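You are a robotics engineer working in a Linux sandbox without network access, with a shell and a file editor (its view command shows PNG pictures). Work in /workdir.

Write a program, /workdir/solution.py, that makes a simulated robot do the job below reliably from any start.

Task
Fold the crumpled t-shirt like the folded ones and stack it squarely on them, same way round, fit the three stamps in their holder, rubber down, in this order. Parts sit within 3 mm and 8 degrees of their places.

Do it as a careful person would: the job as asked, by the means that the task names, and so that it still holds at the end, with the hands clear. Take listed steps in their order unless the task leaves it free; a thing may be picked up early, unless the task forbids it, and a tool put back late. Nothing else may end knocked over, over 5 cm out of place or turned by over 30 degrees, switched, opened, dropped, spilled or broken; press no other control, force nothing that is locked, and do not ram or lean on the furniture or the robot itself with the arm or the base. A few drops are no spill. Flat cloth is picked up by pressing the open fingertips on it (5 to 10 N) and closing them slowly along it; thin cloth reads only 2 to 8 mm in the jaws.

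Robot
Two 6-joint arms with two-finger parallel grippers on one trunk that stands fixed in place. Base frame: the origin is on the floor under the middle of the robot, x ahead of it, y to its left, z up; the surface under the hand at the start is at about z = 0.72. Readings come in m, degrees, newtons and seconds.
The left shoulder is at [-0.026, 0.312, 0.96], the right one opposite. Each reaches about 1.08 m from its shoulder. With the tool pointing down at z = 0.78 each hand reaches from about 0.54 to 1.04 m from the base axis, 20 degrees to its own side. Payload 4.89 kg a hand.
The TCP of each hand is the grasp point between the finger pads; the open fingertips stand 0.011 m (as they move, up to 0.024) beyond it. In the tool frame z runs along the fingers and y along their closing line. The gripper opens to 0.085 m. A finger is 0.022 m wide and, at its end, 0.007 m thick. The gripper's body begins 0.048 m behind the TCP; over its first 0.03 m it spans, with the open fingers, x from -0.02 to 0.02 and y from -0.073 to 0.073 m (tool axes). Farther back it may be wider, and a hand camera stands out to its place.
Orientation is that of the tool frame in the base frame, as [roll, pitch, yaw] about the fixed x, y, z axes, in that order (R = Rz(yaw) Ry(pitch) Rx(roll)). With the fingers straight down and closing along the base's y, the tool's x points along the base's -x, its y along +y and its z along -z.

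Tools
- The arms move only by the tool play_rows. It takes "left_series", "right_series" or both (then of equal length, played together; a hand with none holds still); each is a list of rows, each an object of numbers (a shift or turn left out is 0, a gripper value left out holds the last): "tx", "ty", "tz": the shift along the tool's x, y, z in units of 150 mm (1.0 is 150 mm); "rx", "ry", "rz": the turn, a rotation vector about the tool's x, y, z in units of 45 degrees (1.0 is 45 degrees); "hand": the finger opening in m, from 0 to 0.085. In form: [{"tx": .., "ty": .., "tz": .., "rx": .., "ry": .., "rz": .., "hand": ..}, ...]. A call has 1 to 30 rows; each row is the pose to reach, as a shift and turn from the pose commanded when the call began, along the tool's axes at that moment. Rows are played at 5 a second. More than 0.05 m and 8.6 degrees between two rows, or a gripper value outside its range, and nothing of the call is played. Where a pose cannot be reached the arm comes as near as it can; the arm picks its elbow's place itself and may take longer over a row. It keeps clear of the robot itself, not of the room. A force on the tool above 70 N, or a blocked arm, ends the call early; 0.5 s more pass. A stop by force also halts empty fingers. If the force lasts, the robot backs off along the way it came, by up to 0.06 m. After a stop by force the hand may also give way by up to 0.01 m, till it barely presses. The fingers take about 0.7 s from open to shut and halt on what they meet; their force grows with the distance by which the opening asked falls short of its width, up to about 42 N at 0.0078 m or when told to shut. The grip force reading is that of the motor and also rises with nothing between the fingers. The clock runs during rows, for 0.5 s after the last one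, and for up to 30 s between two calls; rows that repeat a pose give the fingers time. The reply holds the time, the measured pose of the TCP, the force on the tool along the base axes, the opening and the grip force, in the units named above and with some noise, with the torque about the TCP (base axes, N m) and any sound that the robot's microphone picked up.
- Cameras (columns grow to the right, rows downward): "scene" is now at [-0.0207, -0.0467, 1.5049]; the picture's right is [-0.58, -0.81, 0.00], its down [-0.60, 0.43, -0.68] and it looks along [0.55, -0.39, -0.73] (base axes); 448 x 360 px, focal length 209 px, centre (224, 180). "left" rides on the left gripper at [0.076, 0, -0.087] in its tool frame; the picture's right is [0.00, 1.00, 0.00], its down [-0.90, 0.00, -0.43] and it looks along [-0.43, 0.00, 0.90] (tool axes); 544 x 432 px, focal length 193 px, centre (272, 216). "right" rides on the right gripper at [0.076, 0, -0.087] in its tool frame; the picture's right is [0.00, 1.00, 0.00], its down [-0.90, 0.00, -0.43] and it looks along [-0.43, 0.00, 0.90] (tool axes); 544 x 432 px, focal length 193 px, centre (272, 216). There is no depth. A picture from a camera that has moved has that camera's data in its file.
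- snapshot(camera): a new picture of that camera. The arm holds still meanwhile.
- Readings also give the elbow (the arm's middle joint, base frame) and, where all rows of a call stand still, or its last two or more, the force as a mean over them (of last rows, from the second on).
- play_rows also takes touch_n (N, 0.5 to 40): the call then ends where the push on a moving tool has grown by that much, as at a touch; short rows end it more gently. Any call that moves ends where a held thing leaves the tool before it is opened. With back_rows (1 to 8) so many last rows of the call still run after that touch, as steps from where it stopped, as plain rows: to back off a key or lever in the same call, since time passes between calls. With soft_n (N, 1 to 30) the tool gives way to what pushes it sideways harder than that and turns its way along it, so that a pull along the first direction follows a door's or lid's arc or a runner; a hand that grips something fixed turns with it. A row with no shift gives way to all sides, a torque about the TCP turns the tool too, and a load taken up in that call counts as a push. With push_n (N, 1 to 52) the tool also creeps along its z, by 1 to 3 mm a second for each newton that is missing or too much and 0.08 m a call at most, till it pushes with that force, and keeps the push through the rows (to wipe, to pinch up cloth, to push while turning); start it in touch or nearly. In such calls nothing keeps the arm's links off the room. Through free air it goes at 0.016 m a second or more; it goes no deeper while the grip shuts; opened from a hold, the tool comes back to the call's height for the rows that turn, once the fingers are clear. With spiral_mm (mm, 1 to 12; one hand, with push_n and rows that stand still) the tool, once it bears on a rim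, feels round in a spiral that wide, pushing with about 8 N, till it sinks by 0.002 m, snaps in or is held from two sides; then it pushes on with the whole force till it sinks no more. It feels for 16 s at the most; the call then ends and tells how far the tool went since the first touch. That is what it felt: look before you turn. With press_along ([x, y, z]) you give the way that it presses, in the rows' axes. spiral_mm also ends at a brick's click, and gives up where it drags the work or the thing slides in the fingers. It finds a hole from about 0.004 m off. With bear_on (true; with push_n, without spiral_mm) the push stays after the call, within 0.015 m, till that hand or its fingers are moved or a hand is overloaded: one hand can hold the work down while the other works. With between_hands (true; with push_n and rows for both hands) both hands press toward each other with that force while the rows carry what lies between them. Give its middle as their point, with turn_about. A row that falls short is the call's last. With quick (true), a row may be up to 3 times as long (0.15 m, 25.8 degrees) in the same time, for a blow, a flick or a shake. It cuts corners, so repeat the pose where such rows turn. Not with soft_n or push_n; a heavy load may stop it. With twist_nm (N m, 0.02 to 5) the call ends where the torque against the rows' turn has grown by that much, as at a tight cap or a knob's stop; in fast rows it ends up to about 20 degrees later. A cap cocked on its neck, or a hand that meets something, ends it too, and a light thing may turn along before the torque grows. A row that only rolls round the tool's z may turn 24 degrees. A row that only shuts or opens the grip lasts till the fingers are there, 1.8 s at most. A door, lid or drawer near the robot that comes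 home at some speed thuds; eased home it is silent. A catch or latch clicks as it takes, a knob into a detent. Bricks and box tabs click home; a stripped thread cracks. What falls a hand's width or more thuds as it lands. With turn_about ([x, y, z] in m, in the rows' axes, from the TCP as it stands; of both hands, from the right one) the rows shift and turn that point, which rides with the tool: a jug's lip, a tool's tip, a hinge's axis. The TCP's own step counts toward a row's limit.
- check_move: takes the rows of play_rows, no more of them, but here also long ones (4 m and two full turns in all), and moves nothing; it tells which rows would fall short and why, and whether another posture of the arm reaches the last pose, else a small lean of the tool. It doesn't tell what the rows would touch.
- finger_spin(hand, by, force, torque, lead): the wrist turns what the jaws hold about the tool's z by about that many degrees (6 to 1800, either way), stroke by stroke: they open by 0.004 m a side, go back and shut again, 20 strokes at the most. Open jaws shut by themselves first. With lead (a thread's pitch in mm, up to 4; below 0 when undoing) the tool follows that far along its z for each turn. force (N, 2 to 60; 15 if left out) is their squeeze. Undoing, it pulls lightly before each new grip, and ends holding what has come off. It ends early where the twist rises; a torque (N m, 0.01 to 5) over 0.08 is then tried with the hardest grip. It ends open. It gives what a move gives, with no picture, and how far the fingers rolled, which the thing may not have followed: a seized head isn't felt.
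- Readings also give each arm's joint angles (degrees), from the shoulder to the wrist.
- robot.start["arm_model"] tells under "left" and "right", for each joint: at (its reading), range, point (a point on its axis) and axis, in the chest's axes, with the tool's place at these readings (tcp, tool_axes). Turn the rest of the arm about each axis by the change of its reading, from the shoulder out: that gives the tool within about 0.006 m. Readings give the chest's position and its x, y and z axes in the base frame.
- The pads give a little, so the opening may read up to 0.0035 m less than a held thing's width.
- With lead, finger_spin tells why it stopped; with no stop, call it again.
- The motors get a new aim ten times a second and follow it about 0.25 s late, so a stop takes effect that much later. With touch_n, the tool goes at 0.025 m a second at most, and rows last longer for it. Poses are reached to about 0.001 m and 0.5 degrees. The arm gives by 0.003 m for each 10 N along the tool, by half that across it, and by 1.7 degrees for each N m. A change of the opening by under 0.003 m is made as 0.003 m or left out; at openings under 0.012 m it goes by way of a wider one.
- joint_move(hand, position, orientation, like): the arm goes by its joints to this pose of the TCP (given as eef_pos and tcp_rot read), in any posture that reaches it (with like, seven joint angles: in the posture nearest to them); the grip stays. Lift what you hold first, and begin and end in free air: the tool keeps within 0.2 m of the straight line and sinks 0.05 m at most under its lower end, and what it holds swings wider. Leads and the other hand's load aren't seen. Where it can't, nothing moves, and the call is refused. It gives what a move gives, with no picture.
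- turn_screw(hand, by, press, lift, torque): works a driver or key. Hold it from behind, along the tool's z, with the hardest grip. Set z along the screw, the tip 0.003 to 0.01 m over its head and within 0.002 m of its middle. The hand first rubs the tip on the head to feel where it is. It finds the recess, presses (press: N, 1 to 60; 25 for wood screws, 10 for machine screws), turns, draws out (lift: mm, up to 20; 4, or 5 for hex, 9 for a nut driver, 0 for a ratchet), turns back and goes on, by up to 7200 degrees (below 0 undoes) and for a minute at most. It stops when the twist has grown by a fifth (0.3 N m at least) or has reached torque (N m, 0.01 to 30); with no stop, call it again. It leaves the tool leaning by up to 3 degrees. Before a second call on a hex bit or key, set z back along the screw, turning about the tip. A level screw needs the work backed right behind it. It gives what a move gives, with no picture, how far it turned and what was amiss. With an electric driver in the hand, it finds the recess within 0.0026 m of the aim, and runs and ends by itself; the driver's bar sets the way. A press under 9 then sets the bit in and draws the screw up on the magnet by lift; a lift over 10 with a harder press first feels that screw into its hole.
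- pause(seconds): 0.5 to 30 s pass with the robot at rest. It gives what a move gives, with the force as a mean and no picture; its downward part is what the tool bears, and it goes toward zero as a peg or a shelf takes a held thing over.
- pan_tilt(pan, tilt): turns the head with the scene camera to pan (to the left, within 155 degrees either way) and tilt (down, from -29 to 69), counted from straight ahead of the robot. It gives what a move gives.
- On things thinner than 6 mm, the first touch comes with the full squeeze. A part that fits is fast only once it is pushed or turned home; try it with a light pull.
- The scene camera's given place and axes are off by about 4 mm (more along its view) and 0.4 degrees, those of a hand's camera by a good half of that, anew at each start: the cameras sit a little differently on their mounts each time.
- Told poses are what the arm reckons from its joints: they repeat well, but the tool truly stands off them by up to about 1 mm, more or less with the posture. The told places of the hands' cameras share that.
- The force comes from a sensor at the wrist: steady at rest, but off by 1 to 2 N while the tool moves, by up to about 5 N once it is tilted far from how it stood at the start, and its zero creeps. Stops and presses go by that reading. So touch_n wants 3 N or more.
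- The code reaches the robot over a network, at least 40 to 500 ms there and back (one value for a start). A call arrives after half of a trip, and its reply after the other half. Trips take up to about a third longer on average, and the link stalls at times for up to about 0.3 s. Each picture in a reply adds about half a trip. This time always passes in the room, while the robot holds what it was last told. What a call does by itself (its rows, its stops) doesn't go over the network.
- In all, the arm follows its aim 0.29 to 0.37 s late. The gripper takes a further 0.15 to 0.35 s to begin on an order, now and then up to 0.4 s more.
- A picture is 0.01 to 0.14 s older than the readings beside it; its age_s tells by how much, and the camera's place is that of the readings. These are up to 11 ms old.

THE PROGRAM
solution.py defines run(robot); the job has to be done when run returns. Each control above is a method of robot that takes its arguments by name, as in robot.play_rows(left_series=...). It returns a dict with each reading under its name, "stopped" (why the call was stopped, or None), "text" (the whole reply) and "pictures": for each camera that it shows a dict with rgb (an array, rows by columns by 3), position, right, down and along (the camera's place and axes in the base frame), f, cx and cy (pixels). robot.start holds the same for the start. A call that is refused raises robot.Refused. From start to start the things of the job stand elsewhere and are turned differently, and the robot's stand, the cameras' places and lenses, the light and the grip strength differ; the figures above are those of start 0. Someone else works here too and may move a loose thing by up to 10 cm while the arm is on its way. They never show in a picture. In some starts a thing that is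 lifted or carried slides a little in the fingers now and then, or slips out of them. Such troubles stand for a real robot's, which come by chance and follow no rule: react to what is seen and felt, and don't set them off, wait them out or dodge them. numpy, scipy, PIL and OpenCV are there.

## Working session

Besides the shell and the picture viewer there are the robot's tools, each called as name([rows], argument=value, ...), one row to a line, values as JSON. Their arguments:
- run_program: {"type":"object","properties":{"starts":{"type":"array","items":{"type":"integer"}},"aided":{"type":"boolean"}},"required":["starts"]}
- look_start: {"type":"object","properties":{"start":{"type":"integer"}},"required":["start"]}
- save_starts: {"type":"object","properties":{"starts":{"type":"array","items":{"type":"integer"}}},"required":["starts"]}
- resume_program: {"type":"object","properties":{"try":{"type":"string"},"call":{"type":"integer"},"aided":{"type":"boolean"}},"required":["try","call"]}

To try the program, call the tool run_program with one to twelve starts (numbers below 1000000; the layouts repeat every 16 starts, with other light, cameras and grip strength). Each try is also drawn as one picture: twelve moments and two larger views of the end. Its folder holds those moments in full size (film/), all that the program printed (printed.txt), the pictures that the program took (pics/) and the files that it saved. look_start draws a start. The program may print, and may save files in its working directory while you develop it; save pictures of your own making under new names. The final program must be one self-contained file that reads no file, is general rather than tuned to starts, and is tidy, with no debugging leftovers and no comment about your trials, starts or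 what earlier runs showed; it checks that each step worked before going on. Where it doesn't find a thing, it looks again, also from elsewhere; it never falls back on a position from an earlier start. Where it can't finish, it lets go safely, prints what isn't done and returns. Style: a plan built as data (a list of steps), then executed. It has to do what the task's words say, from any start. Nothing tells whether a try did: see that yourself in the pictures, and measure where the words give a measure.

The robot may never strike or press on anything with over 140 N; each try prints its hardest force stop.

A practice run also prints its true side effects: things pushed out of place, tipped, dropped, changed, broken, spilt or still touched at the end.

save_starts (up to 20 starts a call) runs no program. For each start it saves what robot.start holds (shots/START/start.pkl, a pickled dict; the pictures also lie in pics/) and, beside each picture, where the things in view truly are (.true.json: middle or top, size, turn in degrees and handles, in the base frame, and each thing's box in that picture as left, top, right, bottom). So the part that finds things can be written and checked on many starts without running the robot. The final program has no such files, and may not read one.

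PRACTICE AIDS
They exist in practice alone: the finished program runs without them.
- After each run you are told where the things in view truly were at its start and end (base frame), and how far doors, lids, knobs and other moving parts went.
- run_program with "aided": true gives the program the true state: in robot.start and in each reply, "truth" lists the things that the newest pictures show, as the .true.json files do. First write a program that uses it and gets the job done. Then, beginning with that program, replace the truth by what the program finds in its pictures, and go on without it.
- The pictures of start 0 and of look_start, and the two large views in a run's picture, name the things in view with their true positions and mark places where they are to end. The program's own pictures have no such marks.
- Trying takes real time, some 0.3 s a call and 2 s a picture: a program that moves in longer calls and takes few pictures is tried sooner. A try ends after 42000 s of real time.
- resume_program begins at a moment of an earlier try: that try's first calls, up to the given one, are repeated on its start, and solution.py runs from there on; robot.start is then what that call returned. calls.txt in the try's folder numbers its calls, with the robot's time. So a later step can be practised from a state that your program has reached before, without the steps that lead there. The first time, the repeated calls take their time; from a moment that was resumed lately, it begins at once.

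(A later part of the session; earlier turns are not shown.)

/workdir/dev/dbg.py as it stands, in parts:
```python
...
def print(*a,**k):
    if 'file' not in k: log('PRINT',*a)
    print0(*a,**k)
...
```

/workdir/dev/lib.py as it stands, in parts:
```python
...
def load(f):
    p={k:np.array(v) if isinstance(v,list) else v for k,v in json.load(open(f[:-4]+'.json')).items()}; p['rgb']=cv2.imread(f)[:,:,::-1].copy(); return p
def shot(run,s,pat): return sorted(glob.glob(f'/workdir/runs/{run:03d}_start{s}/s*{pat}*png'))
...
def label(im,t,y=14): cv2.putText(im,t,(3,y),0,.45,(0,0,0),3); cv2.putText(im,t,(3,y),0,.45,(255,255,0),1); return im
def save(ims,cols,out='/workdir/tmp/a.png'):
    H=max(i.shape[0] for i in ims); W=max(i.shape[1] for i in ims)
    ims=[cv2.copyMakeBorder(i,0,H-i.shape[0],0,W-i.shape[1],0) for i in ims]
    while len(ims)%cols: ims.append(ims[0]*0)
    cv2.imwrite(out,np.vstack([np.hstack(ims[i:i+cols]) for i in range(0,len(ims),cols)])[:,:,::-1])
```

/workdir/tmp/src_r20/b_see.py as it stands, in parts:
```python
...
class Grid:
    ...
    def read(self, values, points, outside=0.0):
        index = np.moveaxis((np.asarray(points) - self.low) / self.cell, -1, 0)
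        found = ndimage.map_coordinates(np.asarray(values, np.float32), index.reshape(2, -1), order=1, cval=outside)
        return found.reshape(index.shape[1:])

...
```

run_program(starts=[51,55,56,63,46,38], aided=true)

```text
start 51: the program ran to its end; ended at 367 s after 130 calls; force stops 0; side effects: none; picture: runs/021_start51/film.png
truly, at the start (base frame, m): blue t-shirt middle [0.429, -0.774, 0.755], its own corners (two of the hem, then the upper outer ends) [[0.385, -0.789, 0.723], [0.427, -0.787, 0.721], [0.488, -0.835, 0.721], [0.388, -0.678, 0.721]], the middle of its top edge [0.478, -0.749, 0.727], 21% lying open; square stamp middle [0.573, -0.381, 0.736], turned 99.0 degrees; round stamp middle [0.568, -0.068, 0.736], turned -85.0 degrees; oblong stamp middle [0.571, -0.22, 0.736], turned 106.0 degrees; folded blue t-shirt middle [0.383, -0.147, 0.751], turned -89.0 degrees; folded blue t-shirt middle [0.394, -0.154, 0.73], turned -91.0 degrees
truly, at the end (base frame, m): blue t-shirt middle [0.379, -0.145, 0.781], its own corners (two of the hem, then the upper outer ends) [[0.369, -0.058, 0.768], [0.41, -0.181, 0.765], [0.423, -0.102, 0.776], [0.397, -0.137, 0.779]], the middle of its top edge [0.47, -0.114, 0.769], 24% lying open; square stamp middle [0.573, -0.381, 0.736], turned 99.0 degrees; round stamp middle [0.568, -0.068, 0.736], turned -85.0 degrees; oblong stamp middle [0.571, -0.22, 0.736], turned 106.0 degrees
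All steps are done.

start 55: the program ran to its end; ended at 267 s after 100 calls; force stops 0; side effects: none; picture: runs/021_start55/film.png
truly, at the start (base frame, m): blue t-shirt middle [0.39, -0.868, 0.755], its own corners (two of the hem, then the upper outer ends) [[0.344, -0.87, 0.723], [0.384, -0.88, 0.721], [0.43, -0.944, 0.721], [0.378, -0.765, 0.721]], the middle of its top edge [0.444, -0.858, 0.727], 21% lying open; square stamp middle [0.622, -0.387, 0.736], turned -40.0 degrees; round stamp middle [0.566, -0.056, 0.736], turned -93.0 degrees; oblong stamp middle [0.574, -0.142, 0.736], turned 13.0 degrees; folded blue t-shirt middle [0.383, -0.147, 0.751], turned -89.0 degrees; folded blue t-shirt middle [0.394, -0.154, 0.73], turned -91.0 degrees
truly, at the end (base frame, m): blue t-shirt middle [0.375, -0.144, 0.777], its own corners (two of the hem, then the upper outer ends) [[0.468, -0.111, 0.793], [0.492, -0.148, 0.789], [0.344, -0.153, 0.775], [0.301, -0.079, 0.776]], the middle of its top edge [0.451, -0.125, 0.795], 25% lying open; square stamp middle [0.622, -0.387, 0.736], turned -40.0 degrees; round stamp middle [0.566, -0.056, 0.736], turned -93.0 degrees; oblong stamp middle [0.574, -0.142, 0.736], turned 13.0 degrees
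All steps are done.

start 56: the program ran to its end; ended at 310 s after 124 calls; force stops 0; side effects: none; picture: runs/021_start56/film.png
truly, at the start (base frame, m): blue t-shirt middle [0.392, -0.117, 0.755], its own corners (two of the hem, then the upper outer ends) [[0.348, -0.132, 0.723], [0.39, -0.13, 0.721], [0.451, -0.178, 0.721], [0.351, -0.021, 0.721]], the middle of its top edge [0.441, -0.092, 0.727], 21% lying open; square stamp middle [0.592, 0.339, 0.736], turned -30.0 degrees; round stamp middle [0.564, 0.628, 0.736], turned -96.0 degrees; oblong stamp middle [0.552, 0.505, 0.736], turned -2.0 degrees; folded blue t-shirt middle [0.378, 0.56, 0.751], turned -87.0 degrees; folded blue t-shirt middle [0.39, 0.553, 0.73], turned -90.0 degrees
truly, at the end (base frame, m): blue t-shirt middle [0.363, 0.562, 0.779], its own corners (two of the hem, then the upper outer ends) [[0.404, 0.61, 0.763], [0.426, 0.538, 0.783], [0.379, 0.586, 0.795], [0.352, 0.614, 0.762]], the middle of its top edge [0.448, 0.579, 0.764], 23% lying open; square stamp middle [0.592, 0.339, 0.736], turned -30.0 degrees; round stamp middle [0.564, 0.628, 0.736], turned -96.0 degrees; oblong stamp middle [0.552, 0.505, 0.736], turned -2.0 degrees
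All steps are done.

start 63: the program ran to its end; ended at 574 s after 218 calls; force stops 0; side effects: none; picture: runs/021_start63/film.png
truly, at the start (base frame, m): blue t-shirt middle [0.326, -0.047, 0.755], its own corners (two of the hem, then the upper outer ends) [[0.28, -0.042, 0.723], [0.319, -0.057, 0.721], [0.355, -0.127, 0.721], [0.329, 0.058, 0.721]], the middle of its top edge [0.381, -0.044, 0.726], 21% lying open; square stamp middle [0.588, 0.328, 0.736], turned 171.0 degrees; round stamp middle [0.523, 0.706, 0.736], turned -83.0 degrees; oblong stamp middle [0.523, 0.525, 0.736], turned 13.0 degrees; folded blue t-shirt middle [0.333, 0.603, 0.751], turned -89.0 degrees; folded blue t-shirt middle [0.344, 0.596, 0.73], turned -91.0 degrees
truly, at the end (base frame, m): blue t-shirt middle [0.294, 0.619, 0.78], its own corners (two of the hem, then the upper outer ends) [[0.394, 0.638, 0.773], [0.315, 0.647, 0.767], [0.27, 0.594, 0.773], [0.317, 0.69, 0.778]], the middle of its top edge [0.406, 0.633, 0.767], 23% lying open; square stamp middle [0.707, 0.78, 0.736], turned 180.0 degrees; round stamp middle [0.523, 0.706, 0.736], turned -83.0 degrees; oblong stamp middle [0.523, 0.525, 0.736], turned 13.0 degrees
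make room to fold: the square stamp is not where it was seen
All steps are done.

start 46: the program ran to its end; ended at 612 s after 215 calls; force stops 0; side effects: pt tee is still touched; picture: runs/021_start46/film.png
truly, at the start (base frame, m): blue t-shirt middle [0.41, -0.075, 0.755], its own corners (two of the hem, then the upper outer ends) [[0.364, -0.077, 0.723], [0.404, -0.087, 0.721], [0.45, -0.151, 0.721], [0.398, 0.028, 0.721]], the middle of its top edge [0.464, -0.065, 0.726], 21% lying open; square stamp middle [0.532, 0.336, 0.736], turned -26.0 degrees; round stamp middle [0.512, 0.667, 0.736], turned -88.0 degrees; oblong stamp middle [0.52, 0.607, 0.736], turned 100.0 degrees; folded blue t-shirt middle [0.33, 0.577, 0.751], turned -86.0 degrees; folded blue t-shirt middle [0.344, 0.572, 0.73], turned -89.0 degrees
truly, at the end (base frame, m): blue t-shirt middle [0.206, 0.577, 0.912], its own corners (two of the hem, then the upper outer ends) [[0.296, 0.619, 0.888], [0.224, 0.552, 0.974], [0.186, 0.555, 0.907], [0.238, 0.624, 0.878]], the middle of its top edge [0.222, 0.572, 0.998], 13% lying open; square stamp middle [0.717, 0.756, 0.736], turned 0.0 degrees; round stamp middle [0.512, 0.667, 0.736], turned -88.0 degrees; oblong stamp middle [0.52, 0.607, 0.736], turned 100.0 degrees; folded blue t-shirt middle [0.33, 0.577, 0.751], turned -86.0 degrees; folded blue t-shirt middle [0.344, 0.572, 0.73], turned -89.0 degrees
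spread the shirt out on its face: a move ended early (out of reach)
CRASH

start 38: the program ran to its end; ended at 403 s after 178 calls; force stops 0; side effects: none; picture: runs/021_start38/film.png
truly, at the start (base frame, m): blue t-shirt middle [0.852, -0.318, 0.755], its own corners (two of the hem, then the upper outer ends) [[0.816, -0.346, 0.723], [0.854, -0.331, 0.721], [0.928, -0.357, 0.721], [0.783, -0.24, 0.721]], the middle of its top edge [0.891, -0.279, 0.726], 21% lying open; square stamp middle [0.684, 0.273, 0.736], turned -48.0 degrees; round stamp middle [0.445, 0.363, 0.736], turned -51.0 degrees; oblong stamp middle [0.535, 0.168, 0.736], turned -61.0 degrees; gift crate middle [0.845, 0.548, 0.741], turned 135.0 degrees
truly, at the end (base frame, m): blue t-shirt middle [0.35, 0.224, 0.777], its own corners (two of the hem, then the upper outer ends) [[0.359, 0.287, 0.768], [0.44, 0.238, 0.767], [0.342, 0.284, 0.791], [0.308, 0.247, 0.788]], the middle of its top edge [0.418, 0.309, 0.732], 25% lying open; square stamp middle [0.684, 0.273, 0.736], turned -48.0 degrees; round stamp middle [0.445, 0.363, 0.736], turned -51.0 degrees; oblong stamp middle [0.535, 0.168, 0.736], turned -61.0 degrees
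make room to fold: the square stamp is not in view
make room to fold: the square stamp is not in view
Not done: make room to fold
```

```bash
cd /workdir; N=5 python dev/stk.py 21 51 55 56 63 46 38 && echo OK; for s in 51 55 56 63 46 38; do echo == $s; grep -h "SEEN\|SQUARE\|^OFF\|PRINT\|NOT PACK" runs/021_start$s/log.txt | sed 's/\[[-0-9., ]*\] 0.7[0-9]* x/x/' | cut -c1-140; done
```

```text
OK
== 51
SEEN 73 folded x -0.217 -0.007 y -0.098 0.103 thick 44 share 0.95
OFF 85 [0.0068, -7.5409] [[[-0.121, 0.053], [-0.112, -0.032]], [[-0.116, 0.055], [-0.116, -0.032]]] [0.49, -0.1417, 1.5128] [-0.038, 0.011]
OFF 91 [-0.0025, -2.5376] [[[-0.126, 0.047], [-0.11, -0.041]], [[-0.122, 0.049], [-0.116, -0.041]]] [0.49, -0.1417, 1.5128] [-0.039, 0.017]
SEEN 94 laid x -0.215 0.008 y -0.086 0.097 thick 59 share 0.91
SEEN 103 pats x -0.215 0.007 y -0.086 0.097 thick 43 share 0.92
SQUARE False 0.00860640300010361 [-0.119  0.004] 10.921318739849994
SEEN 118 laid x -0.215 0.010 y -0.080 0.100 thick 65 share 0.91
SEEN 127 pats x -0.215 0.007 y -0.083 0.100 thick 46 share 0.87
SQUARE False 0.00913435218887991 [-0.112  0.004] 10.298236182002256
PRINT All steps are done.
== 55
SEEN 73 folded x -0.214 -0.010 y -0.093 0.098 thick 66 share 0.90
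SEEN 88 laid x -0.219 0.005 y -0.108 0.092 thick 58 share 0.79
SEEN 97 pats x -0.221 0.005 y -0.108 0.092 thick 48 share 0.80
NOT PACKET
PRINT All steps are done.
== 56
SEEN 73 folded x -0.220 -0.008 y -0.110 0.096 thick 43 share 0.99
SEEN 88 laid x -0.228 -0.010 y -0.087 0.102 thick 52 share 0.92
SEEN 97 pats x -0.230 -0.011 y -0.087 0.103 thick 40 share 0.92
SQUARE False 0.0150648986782079 [-0.143  0.019] -6.806105301293684
SEEN 112 laid x -0.216 -0.004 y -0.087 0.100 thick 60 share 0.96
SEEN 121 pats x -0.217 -0.006 y -0.087 0.101 thick 43 share 0.95
SQUARE True 0.010260790238955014 [-0.128  0.014] 5.407199166384828
PRINT All steps are done.
== 63
PRINT make room to fold: the square stamp is not where it was seen
SEEN 161 folded x -0.222 -0.001 y -0.105 0.100 thick 35 share 0.97
OFF 173 [-0.0092, -15.2823] [[[-0.157, 0.059], [-0.137, -0.04]], [[-0.146, 0.046], [-0.137, -0.039]]] [0.44, 0.6082, 1.0814] [-0.037, 0.012]
SEEN 182 laid x -0.241 -0.014 y -0.087 0.115 thick 48 share 0.93
SEEN 191 pats x -0.243 -0.014 y -0.087 0.113 thick 40 share 0.95
SQUARE False 0.0284881106247538 [-0.14   0.021] 7.024655537091547
SEEN 206 laid x -0.236 -0.013 y -0.089 0.111 thick 62 share 0.91
SEEN 215 pats x -0.236 -0.014 y -0.090 0.105 thick 58 share 0.95
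SQUARE False 0.022253786537948614 [-0.124  0.009] 11.477880358428592
PRINT All steps are done.
== 46
PRINT spread the shirt out on its face: a move ended early (out of reach)
SEEN 172 folded x -0.212 -0.018 y -0.094 0.098 thick 67 share 0.97
OFF 184 [-0.0196, 2.2464] [[[-0.134, 0.024], [-0.131, -0.057]], [[-0.131, 0.022], [-0.128, -0.056]]] [0.436, 0.5827, 3.2826] [-0.038, 0.011]
OFF 190 [-0.0044, 0.4488] [[[-0.14, 0.046], [-0.137, -0.042]], [[-0.134, 0.042], [-0.132, -0.039]]] [0.436, 0.5827, 3.2826] [-0.037, 0.023]
SEEN 193 laid x -0.215 0.009 y -0.085 0.109 thick 46 share 0.94
SEEN 202 pats x -0.215 0.007 y -0.085 0.109 thick 42 share 0.96
SQUARE True 0.018524199054226212 [-0.134 -0.003] 7.1451631861091585
OFF 214 [-0.014, 11.4858] [[[-0.141, 0.039], [-0.119, -0.047]], [[-0.134, 0.034], [-0.114, -0.045]]] [0.436, 0.5827, 3.2826] [-0.037, 0.011]
== 38
PRINT make room to fold: the square stamp is not in view
PRINT make room to fold: the square stamp is not in view
SEEN 151 folded x -0.216 -0.030 y -0.097 0.096 thick 56 share 0.93
SEEN 166 laid x -0.211 0.024 y -0.079 0.098 thick 45 share 0.62
SEEN 175 pats x -0.210 0.023 y -0.080 0.100 thick 42 share 0.63
NOT PACKET
PRINT Not done: make room to fold
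```

View /workdir/tmp/a.png

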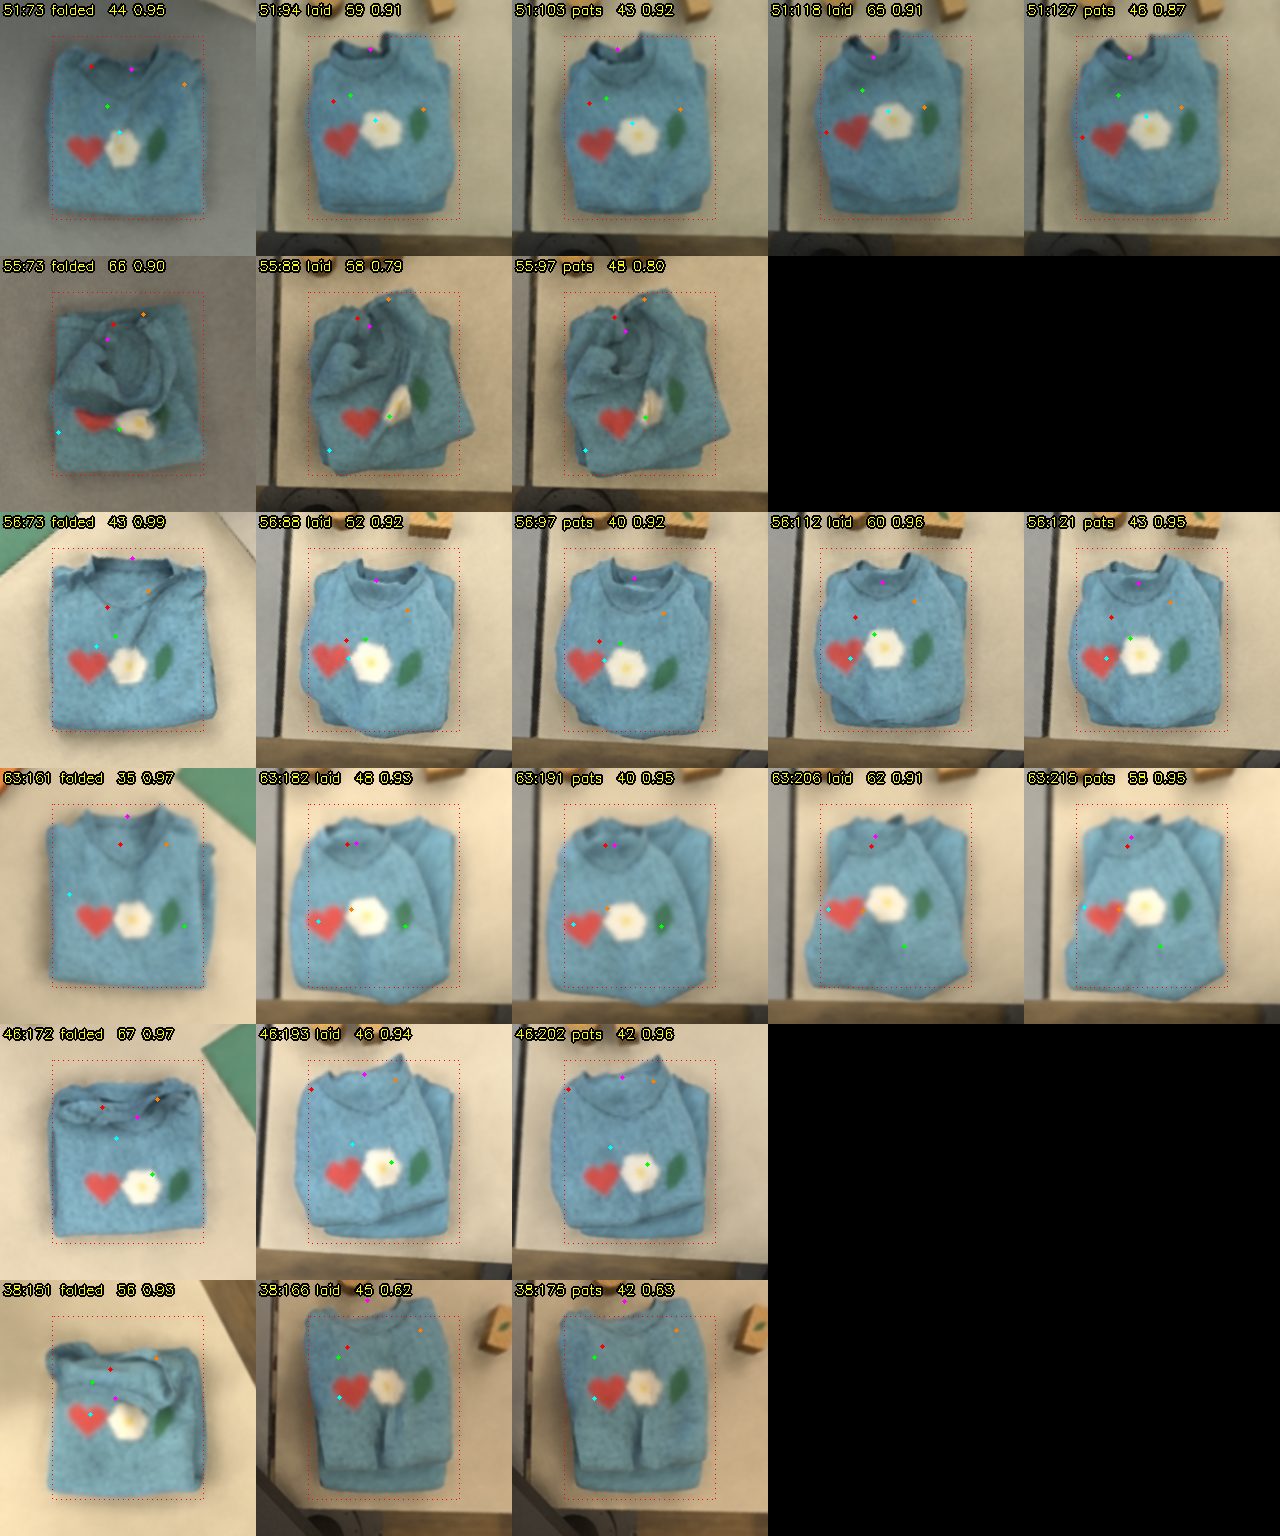

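```bash
cd /workdir && python - <<'EOF'
exec(open('/workdir/dev/lib.py').read())
ims=[]
for s in (51,56,63,46):
    for f in shot(21,s,'held')[:4]:
        ims.append(label(cv2.resize(load(f)['rgb'],None,fx=.8,fy=.8,interpolation=cv2.INTER_AREA),f.split('start')[1][:7]))
save(ims,4); print('OK')
EOF
for s in 51 55 56 63 46 38; do echo == $s; grep -h "best_way" runs/021_start$s/log.txt | grep -B3 "carry_to_pile" | head -4 | cut -c1-230; done
```

```text
OK
== 51
  # first_with_room best_way 0.027 rfar@4.0:27,apart@2.2:46 {'right': ([0.55, 0.06, 0.75, 18.63], [0.48, 0.26, 0.76, 18.63, 9.58, -28.43]), 'left': ([0.81, 0.23, 0.75, 18.63], [0.79, 0.3, 0.76, 18.63, 9.58, -28.43])} cpu 0.4
  # first_with_room best_way 0.001 rfar@0.0:18,apart@1.0:22 {'right': ([0.42, 0.43, 0.75, 17.71], [0.48, 0.22, 0.76, 17.71, 6.87, 28.58]), 'left': ([0.73, 0.45, 0.75, 17.71], [0.76, 0.38, 0.76, 17.71, -9.13, 28.58])} cpu 0.3
  # first_with_room best_way 0.023 rfar@2.0:23,apart@0.0:33 {'right': ([0.47, 0.16, 0.75, 110.67], [0.8, 0.28, 0.76, 109.82, 20.16, 34.75]), 'left': ([0.42, 0.29, 0.75, -69.33], [0.76, 0.42, 0.77, -68.49, -11.88, -11.01])} cpu 0.3
  # carry_to_pile best_way 0.060 lself@3.2:60,ltall@0.0:74 {'left': ([0.76, 0.35, 0.75, -66.39], [0.45, -0.13, 0.8, -79.49, -19.66, -3.65])} cpu 0.1
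== 55
  # first_with_room best_way -0.022 apart@0.0:-20,rfar@4.0:18 {'right': ([0.58, 0.09, 0.75, 171.26], [0.63, 0.44, 0.76, 170.39, 25.8, 29.02]), 'left': ([0.44, 0.1, 0.75, -8.74], [0.49, 0.49, 0.76, -7.92, 18.58, -18.03])} cpu 0.3
  # first_with_room best_way -0.022 apart@0.0:-20,rfar@4.0:16 {'right': ([0.58, 0.09, 0.75, 171.26], [0.63, 0.43, 0.76, 170.39, 10.29, 38.2]), 'left': ([0.44, 0.1, 0.75, -8.74], [0.5, 0.49, 0.77, -7.92, -11.07, -13.47])} cpu 0.2
  # first_with_room best_way 0.166 lself@1.0:177,lnear@2.0:235 {'left': ([0.51, 0.1, 0.75, -8.74], [0.57, 0.47, 0.77, -8.76, -2.28, -14.83])} cpu 0.1
  # carry_to_pile best_way 0.060 lself@3.0:60,apart@2.0:90 {'left': ([0.57, 0.43, 0.75, -14.51], [0.46, -0.13, 0.8, -79.7, -19.68, -3.58])} cpu 0.1
== 56
  # first_with_room best_way 0.000 rtall@0.0:13,lself@0.0:49 {'left': ([0.3, -0.0, 0.75, -33.54], [0.42, 0.19, 0.76, -33.54, -16.58, -25.0]), 'right': ([0.58, -0.1, 0.75, 146.46], [0.62, -0.03, 0.76, 146.46, 15.42, -25.0])} cpu 0.
  # first_with_room best_way 0.015 rtall@0.0:16,rfar@0.0:74 {'left': ([0.49, 0.29, 0.75, -35.44], [0.42, 0.19, 0.76, -35.44, 17.4, 24.44]), 'right': ([0.72, 0.09, 0.75, -35.44], [0.67, 0.04, 0.75, -35.44, 49.4, 24.44])} cpu 0.3
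  # first_with_room best_way 0.014 apart@0.0:17,rtall@4.0:19 {'right': ([0.33, 0.14, 0.75, 54.0], [0.61, -0.08, 0.76, 53.11, 23.46, 13.76]), 'left': ([0.41, 0.25, 0.75, -126.0], [0.72, 0.04, 0.77, -125.15, -15.73, 3.87])} cpu 0.4
  # carry_to_pile best_way 0.039 lself@2.0:39,ltall@0.0:71 {'left': ([0.66, -0.01, 0.75, 50.7], [0.45, 0.57, 0.8, 101.75, -19.58, -4.07])} cpu 0.1
== 63
  # first_with_room best_way 0.024 rtall@1.0:44,rself@4.0:72 {'right': ([0.51, -0.02, 0.75, 38.6], [0.41, 0.1, 0.76, 38.6, 18.71, 8.55]), 'left': ([0.7, 0.2, 0.75, 38.6], [0.65, 0.26, 0.76, 38.6, 18.71, -23.45])} cpu 0.2
  # first_with_room best_way 0.008 rself@0.0:17,apart@0.0:51 {'right': ([0.32, 0.23, 0.75, 36.42], [0.38, 0.14, 0.76, 36.42, -17.81, 24.14]), 'left': ([0.55, 0.39, 0.75, 36.42], [0.61, 0.32, 0.76, 36.42, -17.81, 24.14])} cpu 0.3
  # first_with_room best_way 0.026 rfar@3.0:26,apart@0.0:36 {'right': ([0.41, 0.02, 0.75, 131.72], [0.67, 0.25, 0.77, 130.8, -1.83, 9.4]), 'left': ([0.31, 0.12, 0.75, -48.28], [0.58, 0.37, 0.77, -47.42, -7.13, -14.54])} cpu 0.1
  # carry_to_pile best_way 0.045 lself@2.0:45,lroll@1.0:66 {'left': ([0.62, 0.31, 0.75, 129.45], [0.4, 0.62, 0.8, 100.08, -19.69, -3.5])} cpu 0.2
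== 46
  # first_with_room best_way 0.058 lself@0.0:76,ltall@4.0:85 {'left': ([0.32, 0.14, 0.75, 61.45], [0.45, 0.07, 0.76, 61.45, -26.35, 14.34])} cpu 0.1
  # first_with_room best_way 0.109 ltall@4.0:116,lnear@0.0:126 {'left': ([0.48, 0.35, 0.75, 61.97], [0.56, 0.31, 0.76, 61.97, -26.48, 14.1])} cpu 0.1
  # first_with_room best_way 0.017 apart@0.0:18,rfar@3.0:25 {'right': ([0.49, -0.0, 0.75, 150.19], [0.65, 0.26, 0.77, 149.15, 0.32, 5.15]), 'left': ([0.37, 0.06, 0.75, -29.81], [0.52, 0.34, 0.77, -28.79, -2.13, -16.06])} cpu 0.2
  # carry_to_pile best_way 0.015 lself@2.0:15,lroll@1.0:28 {'left': ([0.6, 0.3, 0.75, 146.26], [0.4, 0.59, 0.8, 102.28, -19.54, -4.25])} cpu 0.2
== 38
  # first_with_room best_way 0.010 rtall@0.0:30,ltall@0.0:36 {'left': ([0.85, 0.11, 0.75, -66.49], [0.66, 0.02, 0.76, -66.49, 27.51, 11.97]), 'right': ([0.9, -0.19, 0.75, 113.51], [0.83, -0.22, 0.76, 113.51, 27.51, 11.97])} cpu 0.
  # first_with_room best_way -0.021 apart@0.0:-19,lfar@4.0:37 {'right': ([0.59, 0.04, 0.75, 24.3], [0.73, -0.28, 0.77, 23.42, -0.6, 16.19]), 'left': ([0.71, 0.1, 0.75, 24.3], [0.85, -0.21, 0.76, 25.18, 31.19, -23.22])} cpu 0.2
  # first_with_room best_way 0.008 apart@0.0:11,lfar@4.0:37 {'right': ([0.59, 0.01, 0.75, 24.3], [0.71, -0.26, 0.77, 23.1, -0.56, 16.2]), 'left': ([0.72, 0.1, 0.75, -155.7], [0.85, -0.21, 0.76, -154.71, 31.45, -22.88])} cpu 0.2
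  # carry_to_pile best_way 0.036 rself@4.5:36,apart@2.0:64 {'right': ([0.79, -0.23, 0.75, 17.39], [0.38, 0.26, 0.8, 145.28, -11.39, -16.44])} cpu 0.1
```

View /workdir/tmp/a.png

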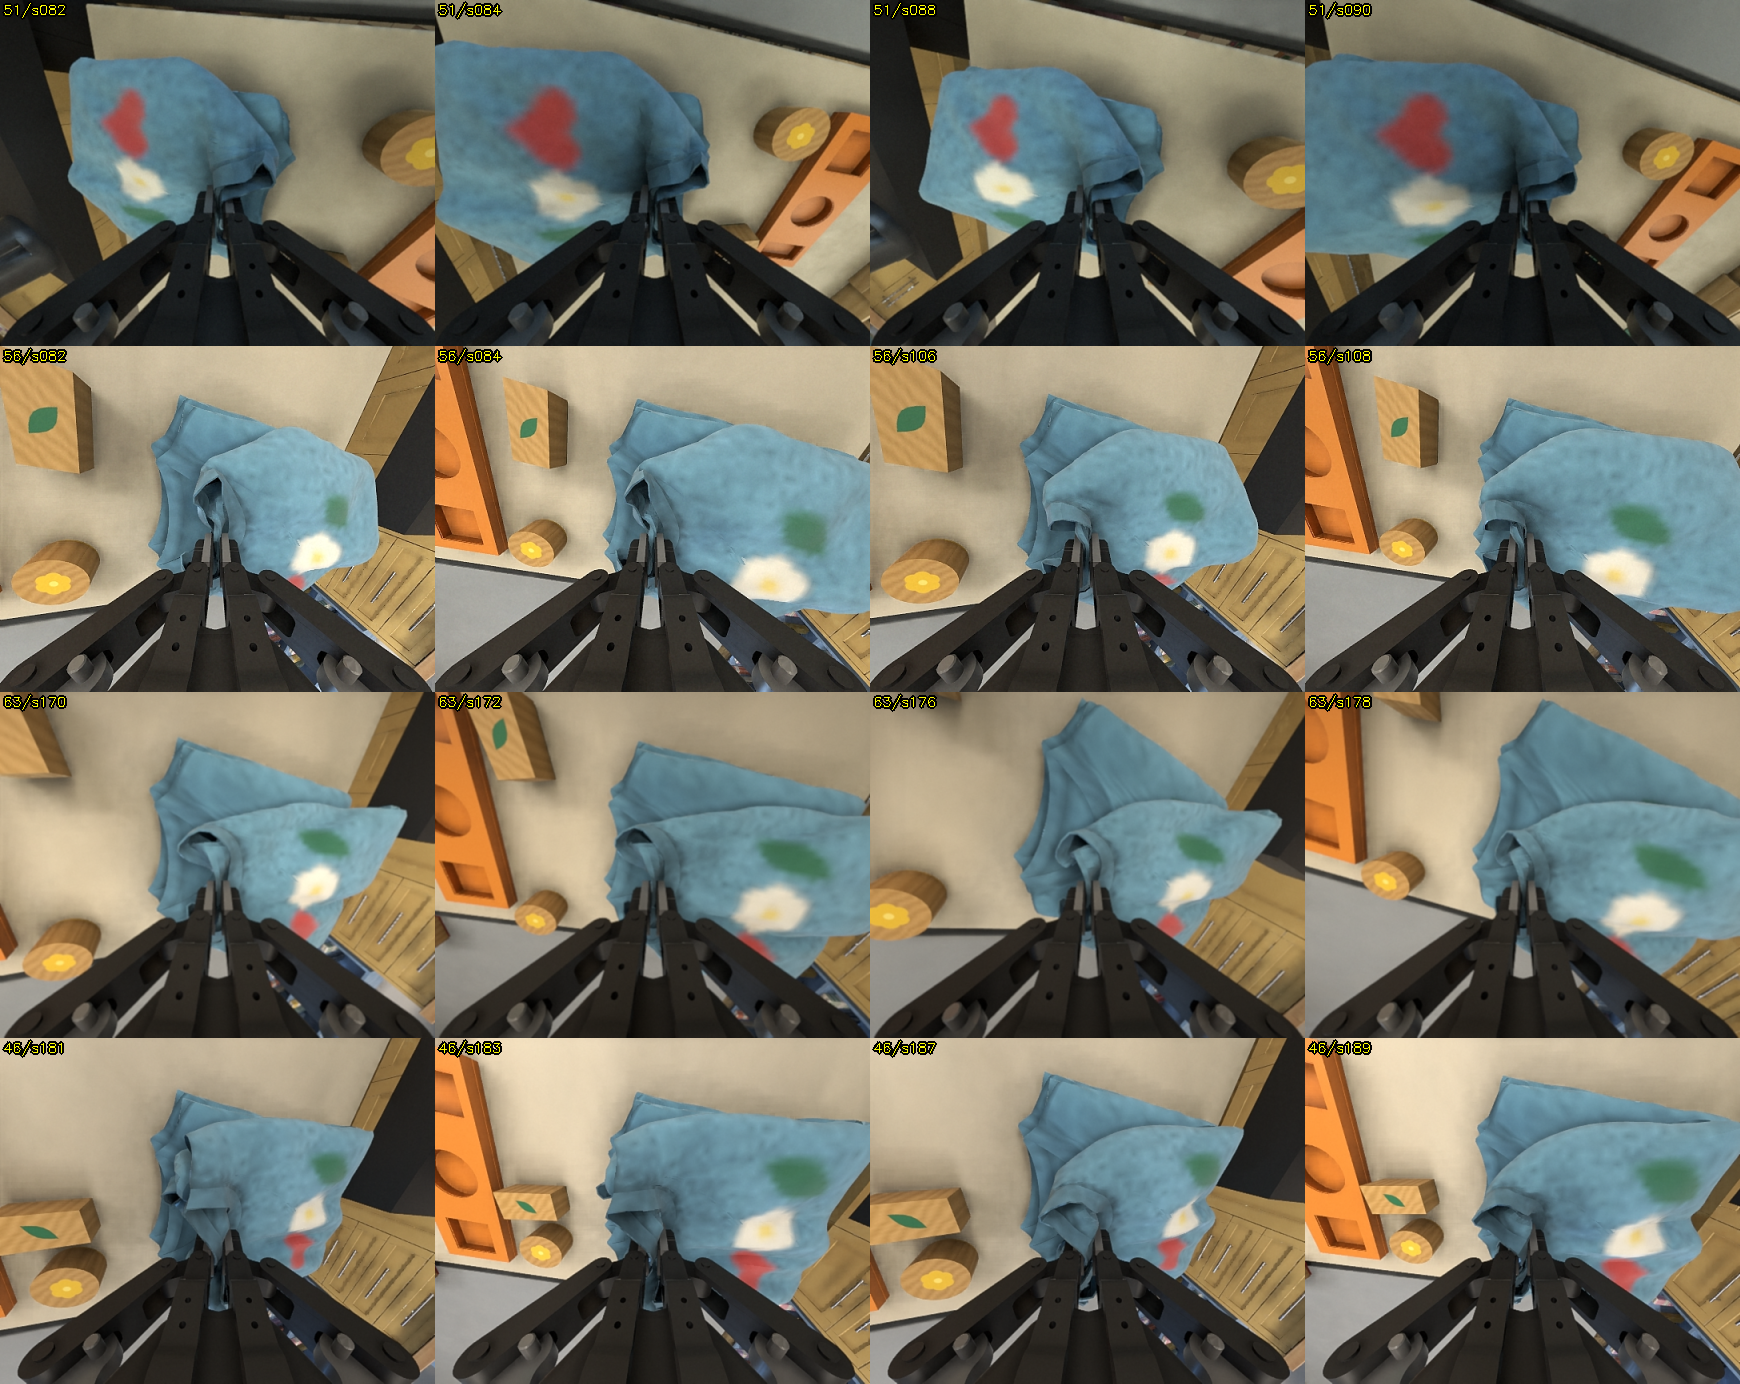

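```bash
cd /workdir && cat dev/folds.py | head -30; M=6 python dev/folds.py 21:51 21:55 21:56 21:63 21:46 21:38 && echo OK
```

```text
# folds.py run:start ... : each look from flat to packet in the shirt's frame, with pinch starts (yellow) and ends (white)
exec(open('/workdir/dev/lib.py').read())
import re
class G2:
    def __init__(s,pl,lo,hi,c): g=Grid(lo,hi,c); s.own=g; s.points=placed(g.points,pl); s.cell=c
rows=[]; K=float(os.environ.get('K',.0016))
for a in sys.argv[1:]:
    run,L=a.split(':'); d=f'/workdir/runs/{int(run):03d}_start{L}'; lg=open(d+'/log.txt').read().split('\n'); row=[]; pl=None
    for f in sorted(glob.glob(d+'/s*find_shirt*png')):
        n=int(os.path.basename(f)[1:4]); i=next(k for k,l in enumerate(lg) if l.startswith('%d snap'%n)); blk=[]
        for l in lg[i+1:]:
            if l[:1].isdigit(): break
            blk.append(l)
        fits=[l for l in blk if ' find ' in l and 'shirt_as' in l]; ways=[l for l in blk if 'fold_over best_way' in l]
        if fits: m=max(fits[-3:],key=lambda l:float(re.search(r'\] (\S+) \[',l)[1])); pl=vec(*map(float,re.search(r'\] \S+ \[([^\]]*)\]',m)[1].split()))
        elif pl is None or not any('packet' in l for l in blk): continue
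        p=load(f); g=G2(pl,(-.5,-.25 if not row else -.13),(.03,.25),K) if fits and len(row)<2 else G2(pl,(-.5,-.14),(.03,.14),K)
        if len(row)==1: g=G2(pl,(-.5,-.25),(.03,.16),K)
        im=up(View(p,g,.732).rgb); dots(im,g.own,STRIP[0][::2],(255,255,0),1,0)
        for w,col in zip(p.get('own',[])[:4],((255,0,0),(255,128,0),(0,255,0),(0,255,255))): dots(im,g.own,unplaced(w[:2],pl),col,1,2)
        if ways:
            w=max(ways,key=lambda l:float(l.split()[3]));
            for s,e in eval(re.search(r'\{.*\}',w)[0]).values():
                e=vec(*e); e=e[:3]+fingertip(0)*pointing(e); cv2.arrowedLine(im,tuple(map(int,px(g.own,unplaced(s[:2],pl)))),tuple(map(int,px(g.own,unplaced(e[:2],pl)))),(255,255,255),1,cv2.LINE_AA,0,.08)
        t=truth(f).get('blue t-shirt',{}); row.append(label(im,'%s:%d %.0f'%(a,n,1000*t.get('top_z',.72)-720)))
    if row: rows.append(np.hstack(row[:int(os.environ.get('M',7))]))
save(rows,int(os.environ.get('N',2)))
OK
```

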